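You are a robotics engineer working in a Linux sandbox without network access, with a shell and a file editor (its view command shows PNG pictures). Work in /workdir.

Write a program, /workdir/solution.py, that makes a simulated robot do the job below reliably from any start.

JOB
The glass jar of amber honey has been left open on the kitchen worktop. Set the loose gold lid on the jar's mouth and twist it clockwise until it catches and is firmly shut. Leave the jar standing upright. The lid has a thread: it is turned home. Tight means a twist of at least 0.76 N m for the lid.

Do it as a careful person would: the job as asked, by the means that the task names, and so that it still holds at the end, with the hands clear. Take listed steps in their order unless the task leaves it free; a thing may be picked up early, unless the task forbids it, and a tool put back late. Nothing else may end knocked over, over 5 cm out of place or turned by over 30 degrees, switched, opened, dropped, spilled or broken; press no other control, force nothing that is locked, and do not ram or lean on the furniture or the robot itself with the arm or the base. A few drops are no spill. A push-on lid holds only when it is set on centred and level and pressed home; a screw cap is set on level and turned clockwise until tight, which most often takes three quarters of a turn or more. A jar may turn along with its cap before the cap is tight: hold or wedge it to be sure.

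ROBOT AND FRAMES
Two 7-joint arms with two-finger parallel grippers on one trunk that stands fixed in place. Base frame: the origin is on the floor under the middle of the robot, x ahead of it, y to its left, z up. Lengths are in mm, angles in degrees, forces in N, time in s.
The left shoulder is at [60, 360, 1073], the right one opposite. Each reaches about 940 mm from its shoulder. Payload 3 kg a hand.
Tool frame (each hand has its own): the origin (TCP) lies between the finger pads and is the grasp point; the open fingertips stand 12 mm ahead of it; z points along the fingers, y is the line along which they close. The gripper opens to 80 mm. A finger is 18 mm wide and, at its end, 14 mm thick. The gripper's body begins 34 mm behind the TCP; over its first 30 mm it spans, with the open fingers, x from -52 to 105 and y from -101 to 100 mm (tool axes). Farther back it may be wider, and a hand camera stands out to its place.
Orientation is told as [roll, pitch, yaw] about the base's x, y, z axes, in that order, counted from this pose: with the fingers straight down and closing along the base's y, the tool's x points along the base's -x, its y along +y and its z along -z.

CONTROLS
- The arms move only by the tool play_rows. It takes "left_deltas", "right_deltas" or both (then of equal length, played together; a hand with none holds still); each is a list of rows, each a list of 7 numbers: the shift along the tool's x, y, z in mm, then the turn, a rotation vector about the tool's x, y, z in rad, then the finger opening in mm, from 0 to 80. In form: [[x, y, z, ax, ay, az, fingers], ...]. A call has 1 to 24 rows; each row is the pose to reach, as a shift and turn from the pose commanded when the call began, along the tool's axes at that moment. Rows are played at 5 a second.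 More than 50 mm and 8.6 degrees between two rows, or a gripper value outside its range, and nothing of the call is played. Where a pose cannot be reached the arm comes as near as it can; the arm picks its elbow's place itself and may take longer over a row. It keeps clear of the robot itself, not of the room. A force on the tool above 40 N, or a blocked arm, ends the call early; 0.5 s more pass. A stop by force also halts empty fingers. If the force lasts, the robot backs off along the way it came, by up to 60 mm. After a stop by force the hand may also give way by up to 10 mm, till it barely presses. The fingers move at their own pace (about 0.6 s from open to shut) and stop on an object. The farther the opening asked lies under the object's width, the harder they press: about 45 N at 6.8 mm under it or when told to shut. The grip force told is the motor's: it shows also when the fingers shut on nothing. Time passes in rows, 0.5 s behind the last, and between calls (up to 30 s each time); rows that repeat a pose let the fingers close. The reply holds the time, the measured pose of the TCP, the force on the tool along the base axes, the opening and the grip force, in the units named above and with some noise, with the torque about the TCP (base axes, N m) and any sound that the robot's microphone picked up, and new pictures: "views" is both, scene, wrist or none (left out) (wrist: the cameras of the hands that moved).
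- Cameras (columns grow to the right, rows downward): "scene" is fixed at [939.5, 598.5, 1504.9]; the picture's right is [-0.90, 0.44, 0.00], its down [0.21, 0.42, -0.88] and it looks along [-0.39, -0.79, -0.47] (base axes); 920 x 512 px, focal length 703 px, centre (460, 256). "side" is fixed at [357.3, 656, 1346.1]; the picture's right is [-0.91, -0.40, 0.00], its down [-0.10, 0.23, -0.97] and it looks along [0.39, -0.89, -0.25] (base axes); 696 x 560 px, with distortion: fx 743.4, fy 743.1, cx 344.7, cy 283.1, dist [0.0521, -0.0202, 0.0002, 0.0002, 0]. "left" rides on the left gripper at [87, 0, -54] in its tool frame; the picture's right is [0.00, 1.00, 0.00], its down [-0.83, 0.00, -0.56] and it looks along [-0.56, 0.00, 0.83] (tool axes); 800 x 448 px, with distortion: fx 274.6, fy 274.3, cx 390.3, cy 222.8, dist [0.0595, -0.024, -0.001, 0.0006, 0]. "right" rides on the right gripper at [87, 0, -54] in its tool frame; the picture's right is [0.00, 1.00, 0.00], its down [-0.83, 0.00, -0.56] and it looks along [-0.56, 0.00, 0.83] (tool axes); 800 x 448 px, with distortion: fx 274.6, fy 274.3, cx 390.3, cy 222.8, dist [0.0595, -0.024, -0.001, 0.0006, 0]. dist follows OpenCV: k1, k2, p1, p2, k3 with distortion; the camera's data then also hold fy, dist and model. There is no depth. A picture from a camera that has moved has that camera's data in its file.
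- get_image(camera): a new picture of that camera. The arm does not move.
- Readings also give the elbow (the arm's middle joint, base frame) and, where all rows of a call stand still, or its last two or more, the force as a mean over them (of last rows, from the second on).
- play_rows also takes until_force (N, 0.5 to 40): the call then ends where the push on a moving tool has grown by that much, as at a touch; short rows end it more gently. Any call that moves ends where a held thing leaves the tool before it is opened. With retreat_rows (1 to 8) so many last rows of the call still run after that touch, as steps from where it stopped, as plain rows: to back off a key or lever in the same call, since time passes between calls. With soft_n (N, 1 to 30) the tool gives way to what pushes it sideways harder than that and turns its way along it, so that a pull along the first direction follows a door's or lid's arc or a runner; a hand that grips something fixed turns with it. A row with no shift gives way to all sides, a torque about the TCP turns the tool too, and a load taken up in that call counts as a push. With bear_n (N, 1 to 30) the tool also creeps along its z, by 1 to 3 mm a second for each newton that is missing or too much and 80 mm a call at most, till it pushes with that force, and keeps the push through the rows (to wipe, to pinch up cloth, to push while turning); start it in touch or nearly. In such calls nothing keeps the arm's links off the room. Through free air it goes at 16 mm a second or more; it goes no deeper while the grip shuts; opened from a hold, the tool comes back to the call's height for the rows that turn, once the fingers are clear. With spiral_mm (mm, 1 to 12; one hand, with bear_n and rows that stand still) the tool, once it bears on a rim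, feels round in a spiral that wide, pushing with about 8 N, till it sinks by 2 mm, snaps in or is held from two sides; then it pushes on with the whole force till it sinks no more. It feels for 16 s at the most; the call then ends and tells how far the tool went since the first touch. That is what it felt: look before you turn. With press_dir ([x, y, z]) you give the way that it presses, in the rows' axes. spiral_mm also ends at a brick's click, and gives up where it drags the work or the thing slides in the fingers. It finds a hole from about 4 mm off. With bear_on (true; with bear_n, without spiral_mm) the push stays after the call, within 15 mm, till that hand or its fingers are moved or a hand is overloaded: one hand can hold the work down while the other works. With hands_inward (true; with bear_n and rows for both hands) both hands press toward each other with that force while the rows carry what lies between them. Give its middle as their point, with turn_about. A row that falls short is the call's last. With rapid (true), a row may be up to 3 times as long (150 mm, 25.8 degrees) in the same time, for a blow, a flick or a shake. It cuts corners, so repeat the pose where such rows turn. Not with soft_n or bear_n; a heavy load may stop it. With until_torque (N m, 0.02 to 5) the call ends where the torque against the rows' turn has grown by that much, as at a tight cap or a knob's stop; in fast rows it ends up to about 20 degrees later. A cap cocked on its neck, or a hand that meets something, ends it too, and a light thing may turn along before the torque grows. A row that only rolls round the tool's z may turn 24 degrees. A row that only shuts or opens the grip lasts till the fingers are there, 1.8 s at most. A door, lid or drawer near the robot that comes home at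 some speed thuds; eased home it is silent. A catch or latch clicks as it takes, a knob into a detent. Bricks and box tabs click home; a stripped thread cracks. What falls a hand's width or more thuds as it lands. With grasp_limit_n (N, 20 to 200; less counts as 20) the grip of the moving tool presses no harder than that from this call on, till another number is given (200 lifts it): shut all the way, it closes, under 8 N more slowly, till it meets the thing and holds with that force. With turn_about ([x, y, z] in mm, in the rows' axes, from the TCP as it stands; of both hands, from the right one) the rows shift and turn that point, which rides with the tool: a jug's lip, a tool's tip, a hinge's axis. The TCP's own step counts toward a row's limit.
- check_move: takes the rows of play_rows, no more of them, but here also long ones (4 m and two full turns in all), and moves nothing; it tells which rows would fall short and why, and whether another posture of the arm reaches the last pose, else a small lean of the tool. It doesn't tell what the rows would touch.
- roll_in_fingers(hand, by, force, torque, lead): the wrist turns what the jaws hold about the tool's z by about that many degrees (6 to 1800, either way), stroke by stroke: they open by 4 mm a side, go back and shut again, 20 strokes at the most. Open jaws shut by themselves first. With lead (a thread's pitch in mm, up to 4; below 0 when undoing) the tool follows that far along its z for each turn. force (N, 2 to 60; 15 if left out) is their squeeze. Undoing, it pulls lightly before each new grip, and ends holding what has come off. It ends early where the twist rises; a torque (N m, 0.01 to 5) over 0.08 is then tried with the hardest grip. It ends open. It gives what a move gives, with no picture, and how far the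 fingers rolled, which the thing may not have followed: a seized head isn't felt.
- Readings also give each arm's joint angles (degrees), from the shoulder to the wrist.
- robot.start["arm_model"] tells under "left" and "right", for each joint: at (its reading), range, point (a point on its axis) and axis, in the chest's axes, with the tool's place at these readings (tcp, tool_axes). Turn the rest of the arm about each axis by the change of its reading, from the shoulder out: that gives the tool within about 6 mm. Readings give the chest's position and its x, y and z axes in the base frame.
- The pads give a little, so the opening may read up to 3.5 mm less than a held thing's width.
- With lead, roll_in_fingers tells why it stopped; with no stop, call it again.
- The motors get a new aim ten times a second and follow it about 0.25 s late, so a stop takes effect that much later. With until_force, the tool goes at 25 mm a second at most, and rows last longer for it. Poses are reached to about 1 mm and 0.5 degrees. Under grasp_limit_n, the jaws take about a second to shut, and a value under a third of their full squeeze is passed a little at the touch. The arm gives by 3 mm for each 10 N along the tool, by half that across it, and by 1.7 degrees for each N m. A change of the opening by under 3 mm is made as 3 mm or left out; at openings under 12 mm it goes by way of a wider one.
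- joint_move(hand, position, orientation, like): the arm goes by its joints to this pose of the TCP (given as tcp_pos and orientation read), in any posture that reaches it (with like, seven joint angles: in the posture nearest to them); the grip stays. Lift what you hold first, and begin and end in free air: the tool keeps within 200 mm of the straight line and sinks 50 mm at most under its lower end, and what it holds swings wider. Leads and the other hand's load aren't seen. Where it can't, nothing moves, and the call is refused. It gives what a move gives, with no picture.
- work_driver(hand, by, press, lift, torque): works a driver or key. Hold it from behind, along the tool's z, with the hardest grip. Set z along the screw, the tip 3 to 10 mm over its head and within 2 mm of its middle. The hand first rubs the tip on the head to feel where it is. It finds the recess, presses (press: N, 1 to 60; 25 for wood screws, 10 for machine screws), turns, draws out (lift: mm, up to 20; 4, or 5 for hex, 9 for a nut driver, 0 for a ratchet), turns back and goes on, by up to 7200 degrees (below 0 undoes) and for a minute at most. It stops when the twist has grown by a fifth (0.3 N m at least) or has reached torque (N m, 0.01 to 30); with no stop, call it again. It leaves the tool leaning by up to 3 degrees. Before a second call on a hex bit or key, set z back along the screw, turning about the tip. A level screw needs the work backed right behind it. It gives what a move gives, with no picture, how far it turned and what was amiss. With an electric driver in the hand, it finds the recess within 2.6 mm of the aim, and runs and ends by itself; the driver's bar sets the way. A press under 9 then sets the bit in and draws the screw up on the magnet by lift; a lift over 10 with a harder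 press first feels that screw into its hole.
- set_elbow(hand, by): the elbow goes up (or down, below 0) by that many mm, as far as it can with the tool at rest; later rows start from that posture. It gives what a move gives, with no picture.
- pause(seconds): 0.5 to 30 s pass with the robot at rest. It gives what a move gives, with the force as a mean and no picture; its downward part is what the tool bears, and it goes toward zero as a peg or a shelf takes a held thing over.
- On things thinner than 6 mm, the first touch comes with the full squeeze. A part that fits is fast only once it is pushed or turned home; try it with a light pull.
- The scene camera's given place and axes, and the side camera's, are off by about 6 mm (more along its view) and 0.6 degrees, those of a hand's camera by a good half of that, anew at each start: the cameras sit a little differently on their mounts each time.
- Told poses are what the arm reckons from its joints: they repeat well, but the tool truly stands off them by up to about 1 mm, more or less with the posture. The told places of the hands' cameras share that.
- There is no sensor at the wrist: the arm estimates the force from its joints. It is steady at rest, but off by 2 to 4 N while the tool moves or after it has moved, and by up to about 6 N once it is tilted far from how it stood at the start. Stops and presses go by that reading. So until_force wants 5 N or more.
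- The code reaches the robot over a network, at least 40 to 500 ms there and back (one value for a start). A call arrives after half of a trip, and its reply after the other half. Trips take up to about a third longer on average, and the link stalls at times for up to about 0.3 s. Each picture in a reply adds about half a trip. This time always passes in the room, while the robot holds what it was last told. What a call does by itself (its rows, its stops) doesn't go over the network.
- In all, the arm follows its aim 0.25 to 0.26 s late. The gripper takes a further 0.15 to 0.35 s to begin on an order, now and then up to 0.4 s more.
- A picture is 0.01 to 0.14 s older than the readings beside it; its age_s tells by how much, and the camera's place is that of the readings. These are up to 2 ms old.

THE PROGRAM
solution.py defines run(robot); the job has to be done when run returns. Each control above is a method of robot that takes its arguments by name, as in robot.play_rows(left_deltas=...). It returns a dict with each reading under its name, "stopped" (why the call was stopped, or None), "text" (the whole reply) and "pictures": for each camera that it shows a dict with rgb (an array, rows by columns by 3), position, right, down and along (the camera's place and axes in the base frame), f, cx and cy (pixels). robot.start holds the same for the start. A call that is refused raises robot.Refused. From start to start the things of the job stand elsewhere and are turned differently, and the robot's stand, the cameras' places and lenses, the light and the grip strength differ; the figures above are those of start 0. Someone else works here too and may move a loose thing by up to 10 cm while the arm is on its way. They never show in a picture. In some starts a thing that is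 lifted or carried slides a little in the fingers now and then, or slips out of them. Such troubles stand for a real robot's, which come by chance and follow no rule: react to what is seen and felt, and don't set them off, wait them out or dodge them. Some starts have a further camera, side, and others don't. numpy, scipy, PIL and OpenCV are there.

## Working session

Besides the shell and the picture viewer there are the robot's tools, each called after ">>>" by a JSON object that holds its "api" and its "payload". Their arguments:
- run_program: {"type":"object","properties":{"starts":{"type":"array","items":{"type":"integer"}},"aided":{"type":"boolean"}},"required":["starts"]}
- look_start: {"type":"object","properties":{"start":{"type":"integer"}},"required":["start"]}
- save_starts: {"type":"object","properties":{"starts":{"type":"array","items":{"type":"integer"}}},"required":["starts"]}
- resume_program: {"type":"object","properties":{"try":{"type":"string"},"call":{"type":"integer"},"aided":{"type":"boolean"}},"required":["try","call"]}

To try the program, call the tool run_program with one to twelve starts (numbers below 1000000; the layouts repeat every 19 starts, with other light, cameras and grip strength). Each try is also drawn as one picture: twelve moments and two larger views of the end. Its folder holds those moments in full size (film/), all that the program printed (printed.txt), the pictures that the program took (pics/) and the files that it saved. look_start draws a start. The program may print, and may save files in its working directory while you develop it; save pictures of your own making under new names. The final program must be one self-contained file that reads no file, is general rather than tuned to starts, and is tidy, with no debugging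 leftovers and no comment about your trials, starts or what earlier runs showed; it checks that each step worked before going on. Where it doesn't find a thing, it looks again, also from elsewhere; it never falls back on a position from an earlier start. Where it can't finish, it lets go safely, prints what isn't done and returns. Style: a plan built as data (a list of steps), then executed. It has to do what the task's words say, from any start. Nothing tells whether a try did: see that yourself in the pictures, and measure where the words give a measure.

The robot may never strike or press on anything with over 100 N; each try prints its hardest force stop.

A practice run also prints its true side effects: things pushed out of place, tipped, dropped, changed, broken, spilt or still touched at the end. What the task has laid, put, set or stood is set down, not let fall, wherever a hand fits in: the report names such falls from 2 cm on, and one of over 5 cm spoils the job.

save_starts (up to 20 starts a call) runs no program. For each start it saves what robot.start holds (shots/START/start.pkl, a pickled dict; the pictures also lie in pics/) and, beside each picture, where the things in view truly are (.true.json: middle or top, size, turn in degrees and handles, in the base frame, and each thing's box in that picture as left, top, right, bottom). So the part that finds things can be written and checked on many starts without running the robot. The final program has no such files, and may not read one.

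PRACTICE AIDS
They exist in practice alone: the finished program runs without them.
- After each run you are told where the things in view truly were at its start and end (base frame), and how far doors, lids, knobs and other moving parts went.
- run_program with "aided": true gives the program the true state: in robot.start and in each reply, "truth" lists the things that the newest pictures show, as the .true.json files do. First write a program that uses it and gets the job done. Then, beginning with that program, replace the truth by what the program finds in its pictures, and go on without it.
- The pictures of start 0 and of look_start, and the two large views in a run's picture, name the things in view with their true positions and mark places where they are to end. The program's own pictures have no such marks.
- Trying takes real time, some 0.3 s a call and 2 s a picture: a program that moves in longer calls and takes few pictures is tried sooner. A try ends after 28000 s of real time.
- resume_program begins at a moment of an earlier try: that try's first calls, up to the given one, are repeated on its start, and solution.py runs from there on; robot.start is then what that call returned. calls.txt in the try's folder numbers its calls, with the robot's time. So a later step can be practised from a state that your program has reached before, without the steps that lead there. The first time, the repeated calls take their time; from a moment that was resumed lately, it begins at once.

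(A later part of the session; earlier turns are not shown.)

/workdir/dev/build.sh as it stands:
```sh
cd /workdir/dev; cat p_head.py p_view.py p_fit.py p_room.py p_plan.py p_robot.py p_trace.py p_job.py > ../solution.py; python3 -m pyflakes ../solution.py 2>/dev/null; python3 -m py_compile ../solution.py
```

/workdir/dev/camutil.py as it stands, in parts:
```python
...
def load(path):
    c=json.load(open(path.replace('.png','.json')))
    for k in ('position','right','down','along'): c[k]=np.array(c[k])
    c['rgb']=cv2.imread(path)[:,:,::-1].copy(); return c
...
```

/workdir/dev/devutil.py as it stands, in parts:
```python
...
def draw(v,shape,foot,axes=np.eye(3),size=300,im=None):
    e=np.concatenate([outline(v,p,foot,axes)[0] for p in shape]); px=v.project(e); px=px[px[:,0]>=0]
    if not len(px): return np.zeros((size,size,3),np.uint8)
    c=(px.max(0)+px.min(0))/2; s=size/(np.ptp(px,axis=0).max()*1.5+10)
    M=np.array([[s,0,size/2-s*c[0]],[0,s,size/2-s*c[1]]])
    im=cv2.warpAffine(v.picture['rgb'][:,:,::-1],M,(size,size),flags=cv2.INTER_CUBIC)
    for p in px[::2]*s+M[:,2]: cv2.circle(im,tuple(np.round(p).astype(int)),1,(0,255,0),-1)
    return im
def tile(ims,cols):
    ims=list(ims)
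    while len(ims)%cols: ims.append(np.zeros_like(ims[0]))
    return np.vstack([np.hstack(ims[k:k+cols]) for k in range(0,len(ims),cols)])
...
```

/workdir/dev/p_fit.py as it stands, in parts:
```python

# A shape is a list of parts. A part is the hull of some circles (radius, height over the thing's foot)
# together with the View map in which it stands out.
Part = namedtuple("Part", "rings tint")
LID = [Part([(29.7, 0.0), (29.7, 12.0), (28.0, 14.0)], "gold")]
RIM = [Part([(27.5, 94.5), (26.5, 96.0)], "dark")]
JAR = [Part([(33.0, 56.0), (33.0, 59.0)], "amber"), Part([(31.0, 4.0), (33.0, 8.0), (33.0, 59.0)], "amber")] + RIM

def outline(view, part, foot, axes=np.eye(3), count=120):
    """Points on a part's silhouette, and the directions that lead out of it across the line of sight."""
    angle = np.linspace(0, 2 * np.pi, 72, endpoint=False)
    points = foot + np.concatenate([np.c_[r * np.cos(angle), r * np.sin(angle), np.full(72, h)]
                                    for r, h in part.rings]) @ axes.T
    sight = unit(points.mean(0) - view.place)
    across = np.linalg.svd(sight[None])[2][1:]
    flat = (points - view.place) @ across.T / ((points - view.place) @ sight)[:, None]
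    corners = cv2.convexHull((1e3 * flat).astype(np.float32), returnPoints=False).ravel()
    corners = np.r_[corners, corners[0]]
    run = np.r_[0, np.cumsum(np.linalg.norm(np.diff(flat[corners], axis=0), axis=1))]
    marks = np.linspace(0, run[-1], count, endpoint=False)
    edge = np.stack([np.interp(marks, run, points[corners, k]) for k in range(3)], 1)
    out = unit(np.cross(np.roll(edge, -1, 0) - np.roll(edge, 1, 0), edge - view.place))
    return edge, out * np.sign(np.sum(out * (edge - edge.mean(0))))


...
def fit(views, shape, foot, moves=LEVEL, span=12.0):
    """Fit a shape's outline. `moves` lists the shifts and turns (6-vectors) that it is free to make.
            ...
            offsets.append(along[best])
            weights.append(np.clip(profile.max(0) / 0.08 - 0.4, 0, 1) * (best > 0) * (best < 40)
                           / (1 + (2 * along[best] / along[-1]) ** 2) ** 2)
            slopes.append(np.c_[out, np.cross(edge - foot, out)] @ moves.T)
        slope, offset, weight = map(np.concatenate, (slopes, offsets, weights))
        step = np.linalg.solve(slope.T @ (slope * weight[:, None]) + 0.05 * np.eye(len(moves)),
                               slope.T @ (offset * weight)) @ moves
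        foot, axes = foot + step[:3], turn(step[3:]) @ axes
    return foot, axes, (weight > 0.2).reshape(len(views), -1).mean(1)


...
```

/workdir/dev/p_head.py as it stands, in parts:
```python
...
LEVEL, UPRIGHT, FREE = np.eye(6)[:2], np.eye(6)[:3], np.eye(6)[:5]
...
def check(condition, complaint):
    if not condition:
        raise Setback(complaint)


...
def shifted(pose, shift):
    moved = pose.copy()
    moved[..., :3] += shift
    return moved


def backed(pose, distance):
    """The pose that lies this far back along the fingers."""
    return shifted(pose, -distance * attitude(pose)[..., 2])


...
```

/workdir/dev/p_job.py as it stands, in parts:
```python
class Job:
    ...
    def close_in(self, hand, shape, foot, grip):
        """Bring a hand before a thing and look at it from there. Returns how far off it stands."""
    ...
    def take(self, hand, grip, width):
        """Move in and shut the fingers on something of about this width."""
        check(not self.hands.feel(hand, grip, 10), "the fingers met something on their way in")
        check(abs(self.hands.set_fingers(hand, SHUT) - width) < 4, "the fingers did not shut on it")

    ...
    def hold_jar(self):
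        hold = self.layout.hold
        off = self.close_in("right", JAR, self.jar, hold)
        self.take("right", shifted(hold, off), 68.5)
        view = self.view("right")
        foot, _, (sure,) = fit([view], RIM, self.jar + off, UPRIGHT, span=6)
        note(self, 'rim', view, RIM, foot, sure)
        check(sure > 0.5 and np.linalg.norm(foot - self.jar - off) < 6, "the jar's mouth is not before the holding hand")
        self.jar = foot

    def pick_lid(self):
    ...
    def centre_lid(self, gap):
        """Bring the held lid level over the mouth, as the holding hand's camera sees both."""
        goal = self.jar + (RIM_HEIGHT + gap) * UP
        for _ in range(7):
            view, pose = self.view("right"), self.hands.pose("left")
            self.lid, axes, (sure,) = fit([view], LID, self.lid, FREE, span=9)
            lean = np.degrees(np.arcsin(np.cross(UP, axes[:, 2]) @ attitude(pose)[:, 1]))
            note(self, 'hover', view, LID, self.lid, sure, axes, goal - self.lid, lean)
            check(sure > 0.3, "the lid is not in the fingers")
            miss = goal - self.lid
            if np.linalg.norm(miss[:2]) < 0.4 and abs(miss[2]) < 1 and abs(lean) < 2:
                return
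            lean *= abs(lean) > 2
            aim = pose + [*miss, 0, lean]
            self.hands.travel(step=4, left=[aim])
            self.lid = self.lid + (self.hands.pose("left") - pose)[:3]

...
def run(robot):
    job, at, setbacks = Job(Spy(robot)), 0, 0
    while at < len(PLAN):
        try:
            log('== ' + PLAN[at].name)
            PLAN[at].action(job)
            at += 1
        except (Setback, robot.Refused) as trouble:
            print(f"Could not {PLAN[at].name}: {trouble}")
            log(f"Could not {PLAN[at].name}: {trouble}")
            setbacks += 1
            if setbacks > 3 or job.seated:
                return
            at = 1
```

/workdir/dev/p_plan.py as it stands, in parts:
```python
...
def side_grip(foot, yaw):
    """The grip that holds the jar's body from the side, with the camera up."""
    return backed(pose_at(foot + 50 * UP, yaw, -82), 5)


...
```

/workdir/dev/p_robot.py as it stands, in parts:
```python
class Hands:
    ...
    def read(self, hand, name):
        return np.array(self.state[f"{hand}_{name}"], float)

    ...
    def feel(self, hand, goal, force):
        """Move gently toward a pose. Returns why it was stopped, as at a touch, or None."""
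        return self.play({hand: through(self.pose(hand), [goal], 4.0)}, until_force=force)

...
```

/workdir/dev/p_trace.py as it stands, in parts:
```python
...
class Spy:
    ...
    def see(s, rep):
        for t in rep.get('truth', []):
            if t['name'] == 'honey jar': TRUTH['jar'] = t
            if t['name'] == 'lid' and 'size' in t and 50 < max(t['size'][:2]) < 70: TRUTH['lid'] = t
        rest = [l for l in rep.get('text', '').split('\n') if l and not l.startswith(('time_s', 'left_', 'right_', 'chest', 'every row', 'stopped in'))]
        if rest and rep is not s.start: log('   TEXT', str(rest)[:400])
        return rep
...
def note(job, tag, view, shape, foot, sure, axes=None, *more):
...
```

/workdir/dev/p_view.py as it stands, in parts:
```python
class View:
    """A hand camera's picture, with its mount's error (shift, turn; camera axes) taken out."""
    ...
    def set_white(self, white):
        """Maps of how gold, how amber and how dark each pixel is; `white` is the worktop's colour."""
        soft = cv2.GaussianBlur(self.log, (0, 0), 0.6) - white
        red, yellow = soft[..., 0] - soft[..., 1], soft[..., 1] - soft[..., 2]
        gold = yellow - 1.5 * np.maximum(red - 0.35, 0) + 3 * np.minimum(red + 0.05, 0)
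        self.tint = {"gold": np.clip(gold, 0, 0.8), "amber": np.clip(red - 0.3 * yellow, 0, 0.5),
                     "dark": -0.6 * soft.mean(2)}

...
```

View /workdir/runs/010_start2/film.png

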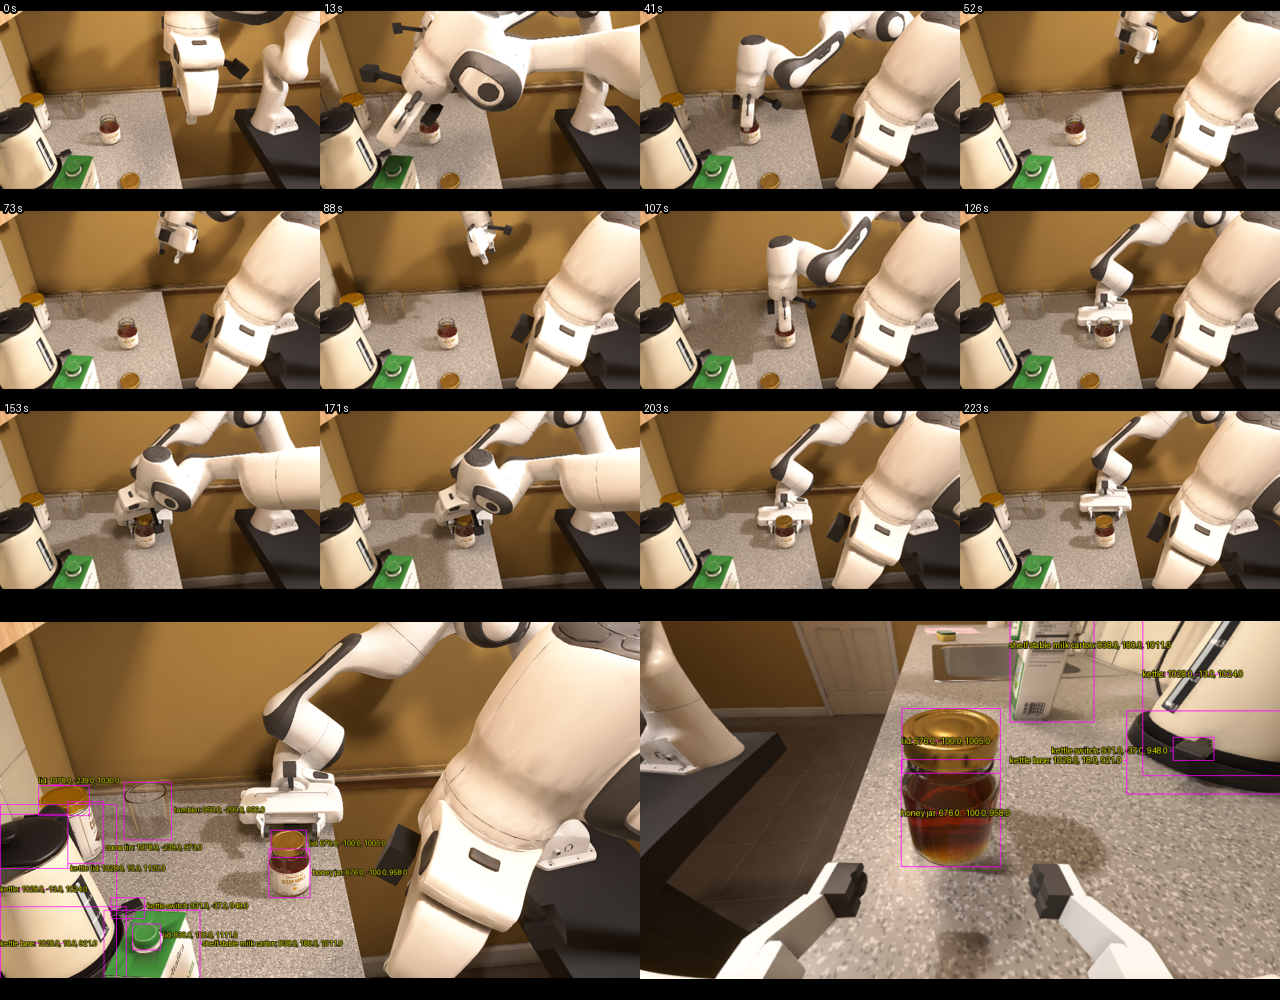

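```bash
cd /workdir/dev; cat > lib.py <<'E'
for _f in ['p_head.py','p_view.py','p_fit.py','p_room.py','p_plan.py','devutil.py']: exec(open('/workdir/dev/'+_f).read())
def notes(run):
    N=pickle.load(open(f'/workdir/runs/{run}/notes.pkl','rb'))
    for n in N:
        p=dict(n['picture']); p['rgb']=cv2.imdecode(p['rgb'],1)
        v=View(n['hand'],p,n['mount']); v.set_white(n['white']); n['view']=v
        t=n['truth'].get(n['name']); n['true']=np.r_[t['centre'][:2],t['foot_top_z'][0]] if t else None
    return N
E
cat > t10.py <<'E'
exec(open('lib.py').read())
N=notes('010_start2')
for i,n in enumerate(N[:9]): print(i,n['tag'],n['name'],n['foot'],n['true'],n['view'].place)
print(N[5]['truth']['jar'])
n=N[5]; a=draw(n['view'],RIM,n['foot'],size=700); b=draw(n['view'],RIM,np.r_[676,-100,910.],size=700)
n=N[4]; c=draw(n['view'],JAR,n['foot'],size=700); d=draw(n['view'],JAR,np.r_[675,-100,910.],size=700)
cv2.imwrite('/tmp/a.png',tile([a,b,c,d],2))
E
python3 t10.py
```

```text
0 close jar [ 799.02 -130.68  909.31] [ 799. -131.  910.] [ 687.68 -128.24 1124.66]
1 close jar [ 778.82 -125.18  909.31] [ 779. -125.  910.] [ 667.99 -124.02 1124.64]
2 close jar [ 710.38 -123.67  909.31] [ 736. -101.  910.] [ 667.79 -229.26 1066.7 ]
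3 close jar [ 736.36 -101.63  909.31] [ 736. -101.  910.] [ 647.06  -99.45 1142.6 ]
4 close jar [ 676.07 -105.65  909.31] [ 675. -100.  910.] [ 669.11 -229.14 1067.3 ]
5 rim jar [ 676.56 -103.22  909.62] [ 676. -100.  910.] [ 674.89 -156.67 1055.79]
6 close lid [732.22  71.95 909.31] [730.  71. 910.] [ 607.2   111.19 1018.75]
7 hover lid [ 676.25 -101.57 1016.61] [ 675. -101. 1017.] [ 674.89 -156.77 1055.78]
8 hover lid [ 677.22 -103.44 1008.86] [ 676. -103. 1010.] [ 674.89 -156.77 1055.79]
{'name': 'honey jar', 'centre': [676.0, -100.0, 958.0], 'size': [70.0, 70.0, 96.0], 'yaw': -168.0, 'tilt': 0, 'foot_top_z': [910.0, 1006.0]}
```

View /tmp/a.png

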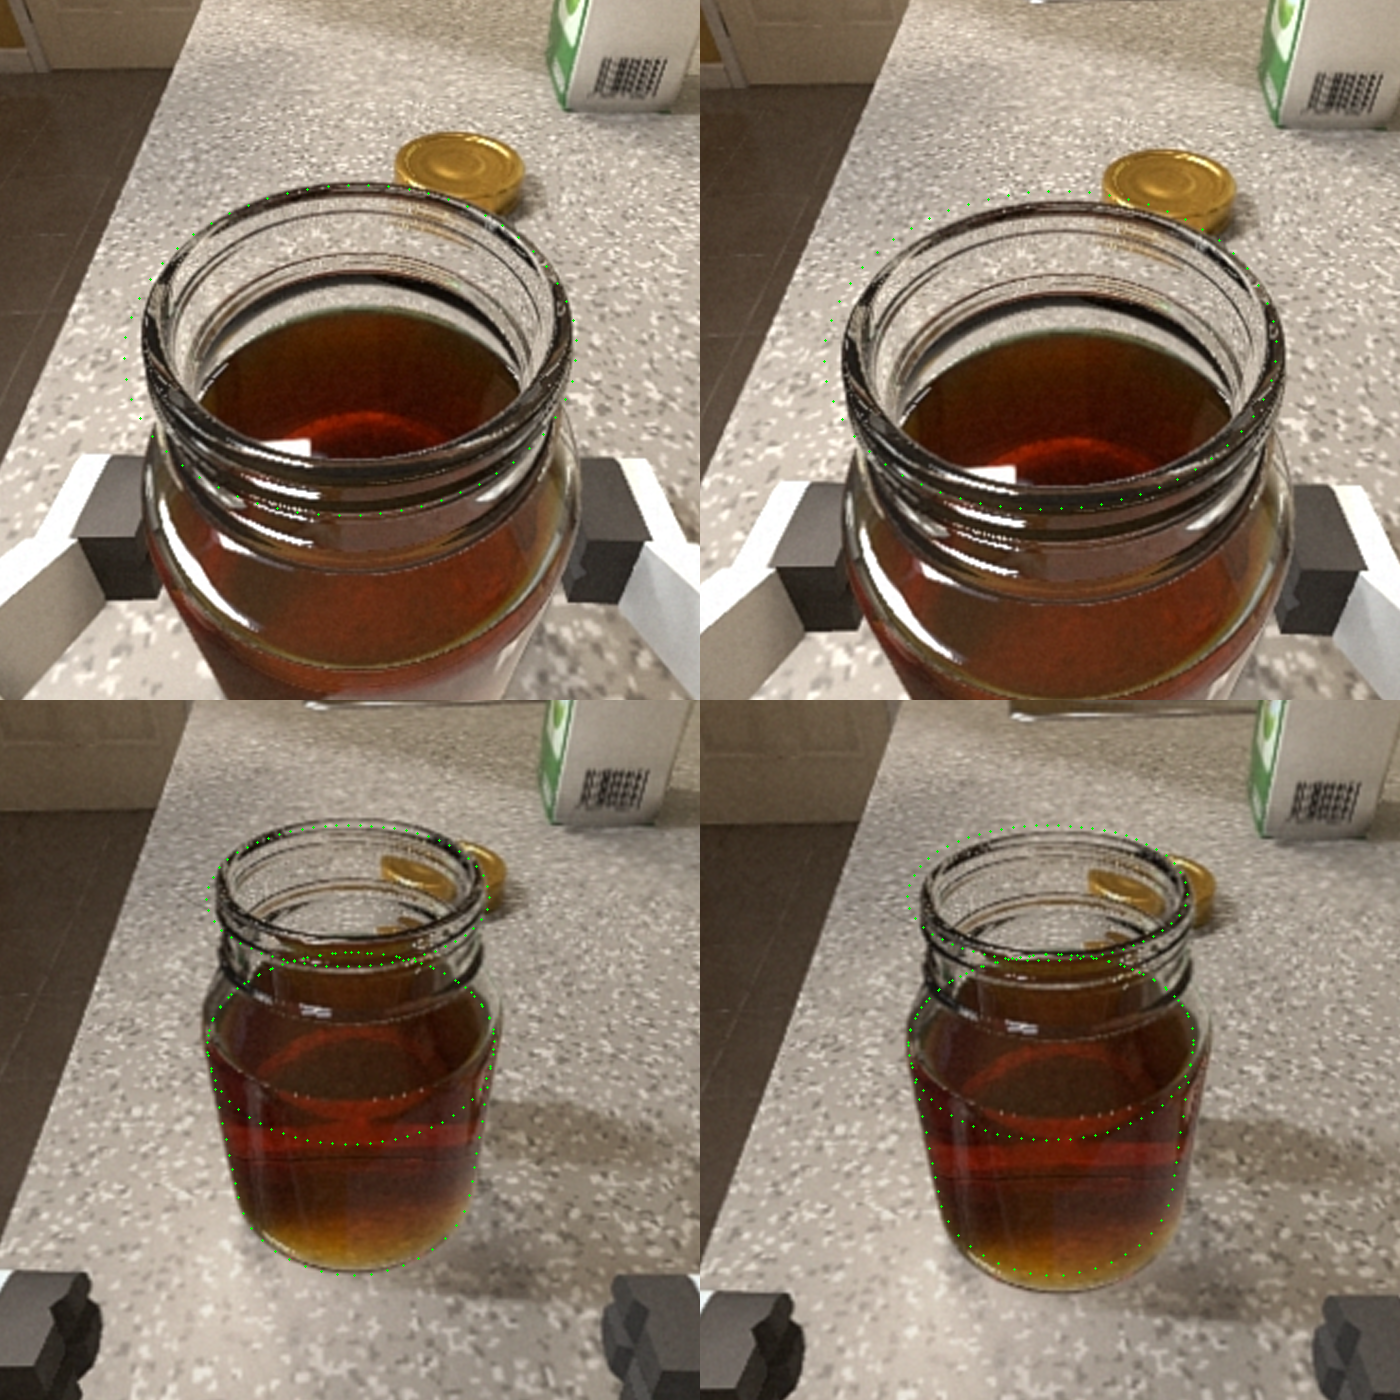

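```bash
cd /workdir/dev; python3 - <<'E'
s=open('p_fit.py').read()
s=s.replace('''# A shape is a list of parts. A part is the hull of some circles (radius, height over the thing's foot)
# together with the View map in which it stands out.
Part = namedtuple("Part", "rings tint")
LID = [Part([(29.7, 0.0), (29.7, 12.0), (28.0, 14.0)], "gold")]
RIM = [Part([(27.5, 94.5), (26.5, 96.0)], "dark")]
''','''# A shape is a list of parts. A part is the hull of some circles (radius, height over the thing's foot)
# together with the View map in which it stands out. Its outline counts where it faces down by less than `dip`.
Part = namedtuple("Part", "rings tint dip", defaults=[1.0])
LID = [Part([(29.7, 0.0), (29.7, 12.0), (28.0, 14.0)], "gold")]
RIM = [Part([(27.0, 94.5), (26.4, 95.6), (25.4, 96.0)], "dark", 0.15)]
''')
s=s.replace('''    return edge, out * np.sign(np.sum(out * (edge - edge.mean(0))))
''','''    out *= np.sign(np.sum(out * (edge - edge.mean(0))))
    return edge[out[:, 2] > -part.dip], out[out[:, 2] > -part.dip]
''')
s=s.replace('''    return foot, axes, (weight > 0.2).reshape(len(views), -1).mean(1)
''','''    return foot, axes, np.reshape([np.mean(w > 0.2) for w in weights], (len(views), -1)).mean(1)
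''')
open('p_fit.py','w').write(s)
s=open('p_trace.py').read()
s=s.replace("'every row', 'stopped in'))]","'every row', 'stopped in')) and 'joints allow a turn' not in l and 'taken' not in l]")
open('p_trace.py','w').write(s)
E
grep TEXT ../runs/010_start2/trace.txt | sort | uniq -c | sort -rn | cut -c1-330 | head -20
cat > t10.py <<'E'
exec(open('lib.py').read())
N=notes('010_start2')
ims=[]
for i in (0,1,3,4):
    n=N[i]
    for mv in (LEVEL,UPRIGHT):
        f,_,s=fit([n['view']],JAR,n['true']+[3,-3,-0.7],mv,span=30); print(i,len(mv),f-n['true'],s)
    ims.append(draw(n['view'],JAR,f,size=500))
n=N[5]
for d in ([0,0,0],[0,-5,0],[0,5,0],[3,3,2]):
    f,_,s=fit([n['view']],RIM,n['true']+d,UPRIGHT,span=9); print('rim',f-n['true'],s)
ims.append(draw(n['view'],RIM,f,size=500))
cv2.imwrite('/tmp/a.png',tile(ims,3))
E
python3 t10.py
```

```text
     53    TEXT ['taken']
     36    TEXT ["left joints allow a turn about the tool's z of: [200.0, -170.0]"]
      8    TEXT ["right joints allow a turn about the tool's z of: [100.0, -250.0]"]
      6    TEXT ["right joints allow a turn about the tool's z of: [90.0, -260.0]"]
      5    TEXT ["right joints allow a turn about the tool's z of: [170.0, -200.0]"]
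      3    TEXT ["right joints allow a turn about the tool's z of: [70.0, -250.0]"]
      3    TEXT ["right joints allow a turn about the tool's z of: [70.0, -240.0]"]
      3    TEXT ["right joints allow a turn about the tool's z of: [60.0, -260.0]"]
      3    TEXT ["left joints allow a turn about the tool's z of: [250.0, -140.0]"]
      2    TEXT ["right joints allow a turn about the tool's z of: [100.0, -260.0]"]
      1    TEXT ["right joints allow a turn about the tool's z of: [90.0, -230.0]"]
      1    TEXT ["right joints allow a turn about the tool's z of: [80.0, -240.0]"]
      1    TEXT ["right joints allow a turn about the tool's z of: [100.0, -240.0]"]
      1    TEXT ["left joints allow a turn about the tool's z of: [40.0, -310.0]", "right joints allow a turn about the tool's z of: [310.0, -40.0]"]
      1    TEXT ["left joints allow a turn about the tool's z of: [240.0, -140.0]", "right joints allow a turn about the tool's z of: [170.0, -200.0]"]
      1    TEXT ["left joints allow a turn about the tool's z of: [240.0, -100.0]", "right joints allow a turn about the tool's z of: [140.0, -240.0]"]
      1    TEXT ["left joints allow a turn about the tool's z of: [190.0, -170.0]"]
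      1    TEXT ["left joints allow a turn about the tool's z of: [170.0, -150.0]", "right joints allow a turn about the tool's z of: [150.0, -170.0]"]
      1    TEXT ["left joints allow a turn about the tool's z of: [140.0, -190.0]", "right joints allow a turn about the tool's z of: [190.0, -140.0]"]
0 2 [ 0.14  0.15 -0.7 ] [0.69]
0 3 [-1.71  0.29  1.44] [0.71]
1 2 [-0.09 -0.28 -0.7 ] [0.7]
1 3 [-1.82 -0.16  1.33] [0.72]
3 2 [ 0.22 -0.62 -0.7 ] [0.72]
3 3 [-1.62 -0.5   1.96] [0.69]
4 2 [ 0.66 -3.19 -0.7 ] [0.39]
4 3 [ 0.83 -4.47  0.41] [0.45]
rim [ 1.11 -1.74 -0.52] [0.96]
rim [ 1.11 -1.75 -0.51] [0.96]
rim [ 1.11 -1.74 -0.52] [0.96]
rim [ 1.14 -1.73 -0.5 ] [0.95]
```

View /tmp/a.png

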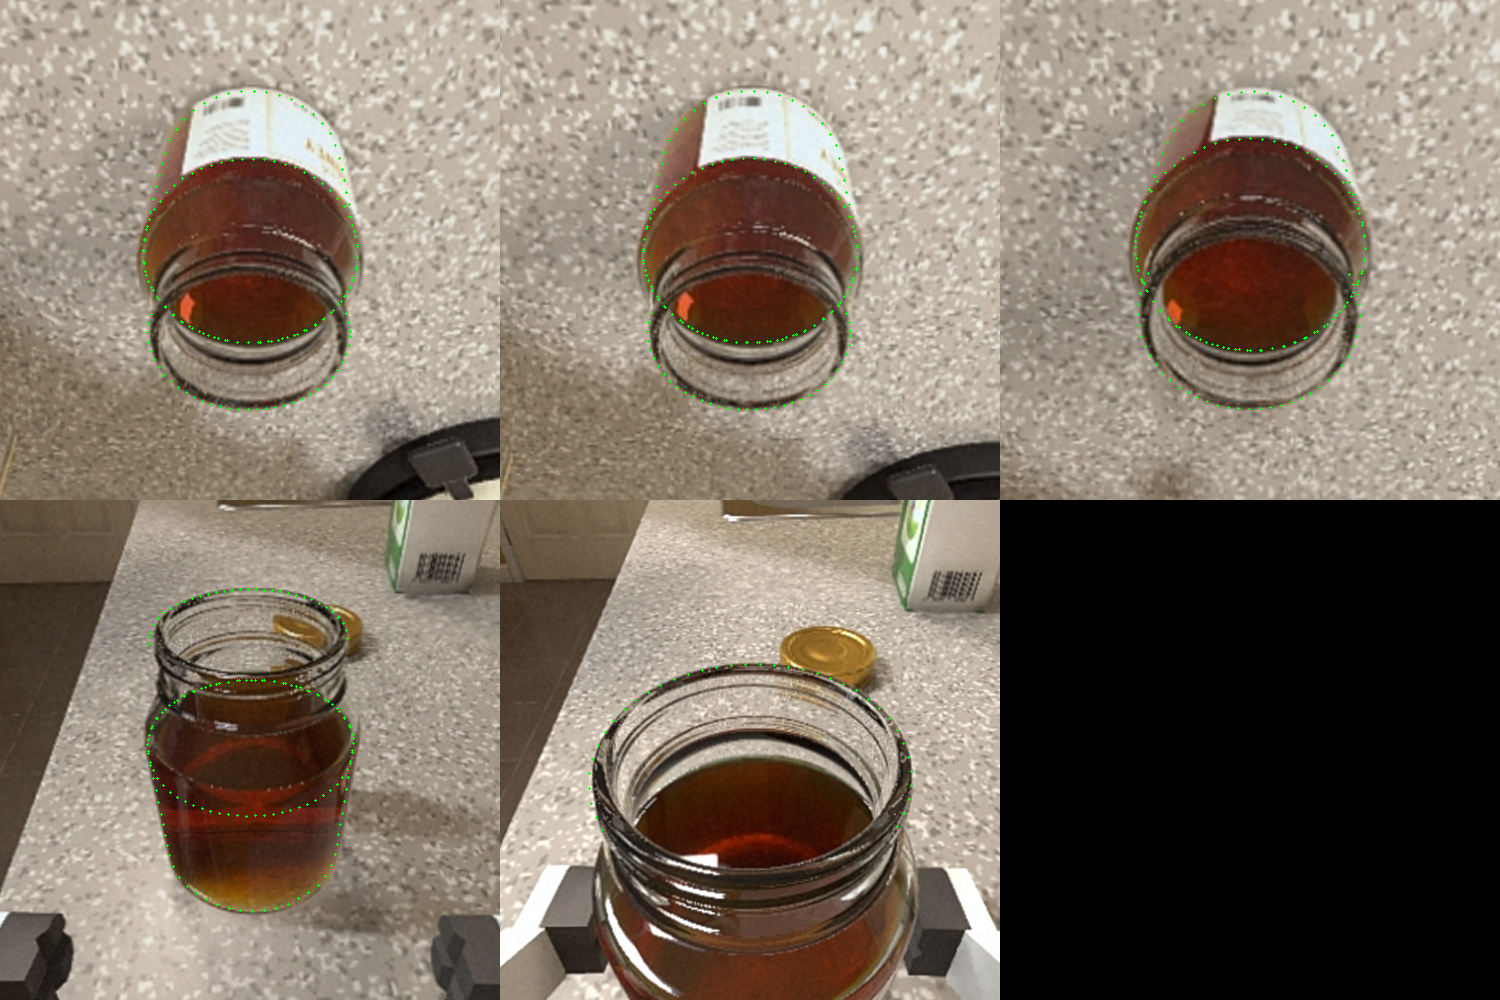

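```bash
cd /workdir/dev; python3 - <<'E'
s=open('p_job.py').read()
s=s.replace('''        off = self.close_in("right", JAR, self.jar, hold)
        self.take("right", shifted(hold, off), 68.5)
        view = self.view("right")
        foot, _, (sure,) = fit([view], RIM, self.jar + off, UPRIGHT, span=6)
        note(self, 'rim', view, RIM, foot, sure)
        check(sure > 0.5 and np.linalg.norm(foot - self.jar - off) < 6, "the jar's mouth is not before the holding hand")
        self.jar = foot
''','''        self.jar = self.jar + self.close_in("right", JAR, self.jar, hold)
        check(not self.hands.feel("right", backed(side_grip(self.jar, hold[3]), 15), 10), "the fingers met something")
        self.see_mouth()
        self.take("right", side_grip(self.jar, hold[3]), 68.5)
        self.see_mouth()

    def see_mouth(self):
        view = self.view("right")
        foot, _, (sure,) = fit([view], RIM, self.jar, UPRIGHT, span=9)
        note(self, 'rim', view, RIM, foot, sure)
        check(sure > 0.5 and np.linalg.norm(foot - self.jar) < 9, "the jar's mouth is not before the holding hand")
        self.jar = foot
''')
s=s.replace('''        for _ in range(7):
            view, pose''','''        for gain in (1.0, 0.8, 0.6, 0.5, 0.5):
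            view, pose''')
s=s.replace("np.linalg.norm(miss[:2]) < 0.4 and abs(miss[2]) < 1 and","np.linalg.norm(miss[:2]) < 0.5 and abs(miss[2]) < 1.5 and")
s=s.replace("aim = pose + [*miss, 0, lean]","aim = pose + [*gain * miss, 0, lean]")
s=s.replace("if setbacks > 3 or job.seated:","if setbacks > 5 or job.seated or 'sink' in str(trouble):")
open('p_job.py','w').write(s)
E
sh build.sh
```

```text
(no output)
```

>>> {"api": "run_program", "payload": {"starts": [0,1,3,4], "aided": true}}

```text
start 0: the program ran to its end; ended at 227 s after 119 calls; force stops 0; side effects: none; picture: runs/011_start0/film.png
truly, at the start (base frame, mm): honey jar middle [755.0, -74.0, 958.0], turned 10.0 degrees; lid middle [888.0, 230.0, 1111.0], turned -100.0 degrees; shelf stable milk carton middle [888.0, 230.0, 1011.0], turned -100.0 degrees; lid middle [822.0, 40.0, 917.0], turned 90.0 degrees
truly, at the end (base frame, mm): honey jar middle [697.0, -100.0, 958.0], turned 9.0 degrees; lid middle [697.0, -100.0, 1003.0], turned 144.0 degrees; lid middle [888.0, 230.0, 1111.0], turned -100.0 degrees; shelf stable milk carton middle [888.0, 230.0, 1011.0], turned -100.0 degrees
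truly, parts that move: kettle lid turns from 0 (shut) to 82 (open) degrees: -0 at the start, -0 to -0 on the way, -0 at the end; kettle switch turns from 0 (shut) to 14 (open) degrees: 0 at the start, 0 to 0 on the way, 0 at the end
The lid took a twist of 0.99 N m.

start 1: the program ran to its end; ended at 178 s after 97 calls; force stops 0; side effects: none; picture: runs/011_start1/film.png
truly, at the start (base frame, mm): honey jar middle [726.0, -59.0, 958.0], turned -179.0 degrees; lid middle [838.0, 230.0, 1111.0], turned -100.0 degrees; shelf stable milk carton middle [838.0, 230.0, 1011.0], turned -100.0 degrees; lid middle [730.0, 106.0, 917.0], turned 90.0 degrees; kettle lid middle [1029.0, 65.0, 1125.0], turned to -0.0 degrees (shut 0.0, open 82.0); kettle switch middle [931.0, 12.0, 948.0], turned to 0.0 degrees (shut 0.0, open 14.0)
truly, at the end (base frame, mm): honey jar middle [727.0, -60.0, 958.0], turned 179.0 degrees; lid middle [838.0, 230.0, 1111.0], turned -100.0 degrees; lid middle [727.0, -60.0, 1003.0], turned 151.0 degrees; shelf stable milk carton middle [838.0, 230.0, 1011.0], turned -100.0 degrees; tumbler middle [950.0, -264.0, 956.0], turned 90.0 degrees
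truly, parts that move: kettle lid turns from 0 (shut) to 82 (open) degrees: -0 at the start, -0 to -0 on the way, -0 at the end; kettle switch turns from 0 (shut) to 14 (open) degrees: 0 at the start, 0 to 0 on the way, 0 at the end
Could not hold the jar: it is no longer where it was seen
The lid took a twist of 1.04 N m.

start 3: the program ran to its end; ended at 170 s after 75 calls; force stops 0; side effects: none; picture: runs/011_start3/film.png
truly, at the start (base frame, mm): honey jar middle [803.0, 113.0, 958.0], turned -7.0 degrees; lid middle [788.0, 230.0, 1111.0], turned -100.0 degrees; shelf stable milk carton middle [788.0, 230.0, 1011.0], turned -100.0 degrees; lid middle [680.0, 140.0, 917.0], turned 90.0 degrees
truly, at the end (base frame, mm): honey jar middle [651.0, -9.0, 958.0], turned -8.0 degrees; lid middle [788.0, 230.0, 1111.0], turned -100.0 degrees; shelf stable milk carton middle [788.0, 230.0, 1011.0], turned -100.0 degrees; lid middle [651.0, -9.0, 1003.0], turned 92.0 degrees; tumbler middle [900.0, -230.0, 956.0], turned 90.0 degrees
truly, parts that move: kettle lid turns from 0 (shut) to 82 (open) degrees: -0 at the start, -0 to -0 on the way, -0 at the end; kettle switch turns from 0 (shut) to 14 (open) degrees: 0 at the start, 0 to 0 on the way, 0 at the end
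The lid took a twist of 1.15 N m.

start 4: the program ran to its end; ended at 155 s after 80 calls; force stops 0; side effects: none; picture: runs/011_start4/film.png
truly, at the start (base frame, mm): honey jar middle [806.0, 76.0, 958.0], turned 72.0 degrees; lid middle [838.0, 230.0, 1111.0], turned -100.0 degrees; shelf stable milk carton middle [838.0, 230.0, 1011.0], turned -100.0 degrees; lid middle [688.0, 40.0, 917.0], turned 90.0 degrees
truly, at the end (base frame, mm): honey jar middle [649.0, -71.0, 958.0], turned 70.0 degrees; lid middle [649.0, -71.0, 1003.0], turned -165.0 degrees; lid middle [838.0, 230.0, 1111.0], turned -100.0 degrees; shelf stable milk carton middle [838.0, 230.0, 1011.0], turned -100.0 degrees; tumbler middle [908.0, -330.0, 956.0], turned 90.0 degrees
truly, parts that move: kettle lid turns from 0 (shut) to 82 (open) degrees: -0 at the start, -0 to -0 on the way, -0 at the end; kettle switch turns from 0 (shut) to 14 (open) degrees: 0 at the start, 0 to 0 on the way, 0 at the end; kitchen unit cupboard door turns from 0 (shut) to 94 (open) degrees: 0 at the start, 0 to 0 on the way, 0 at the end
The lid took a twist of 1.14 N m.
```

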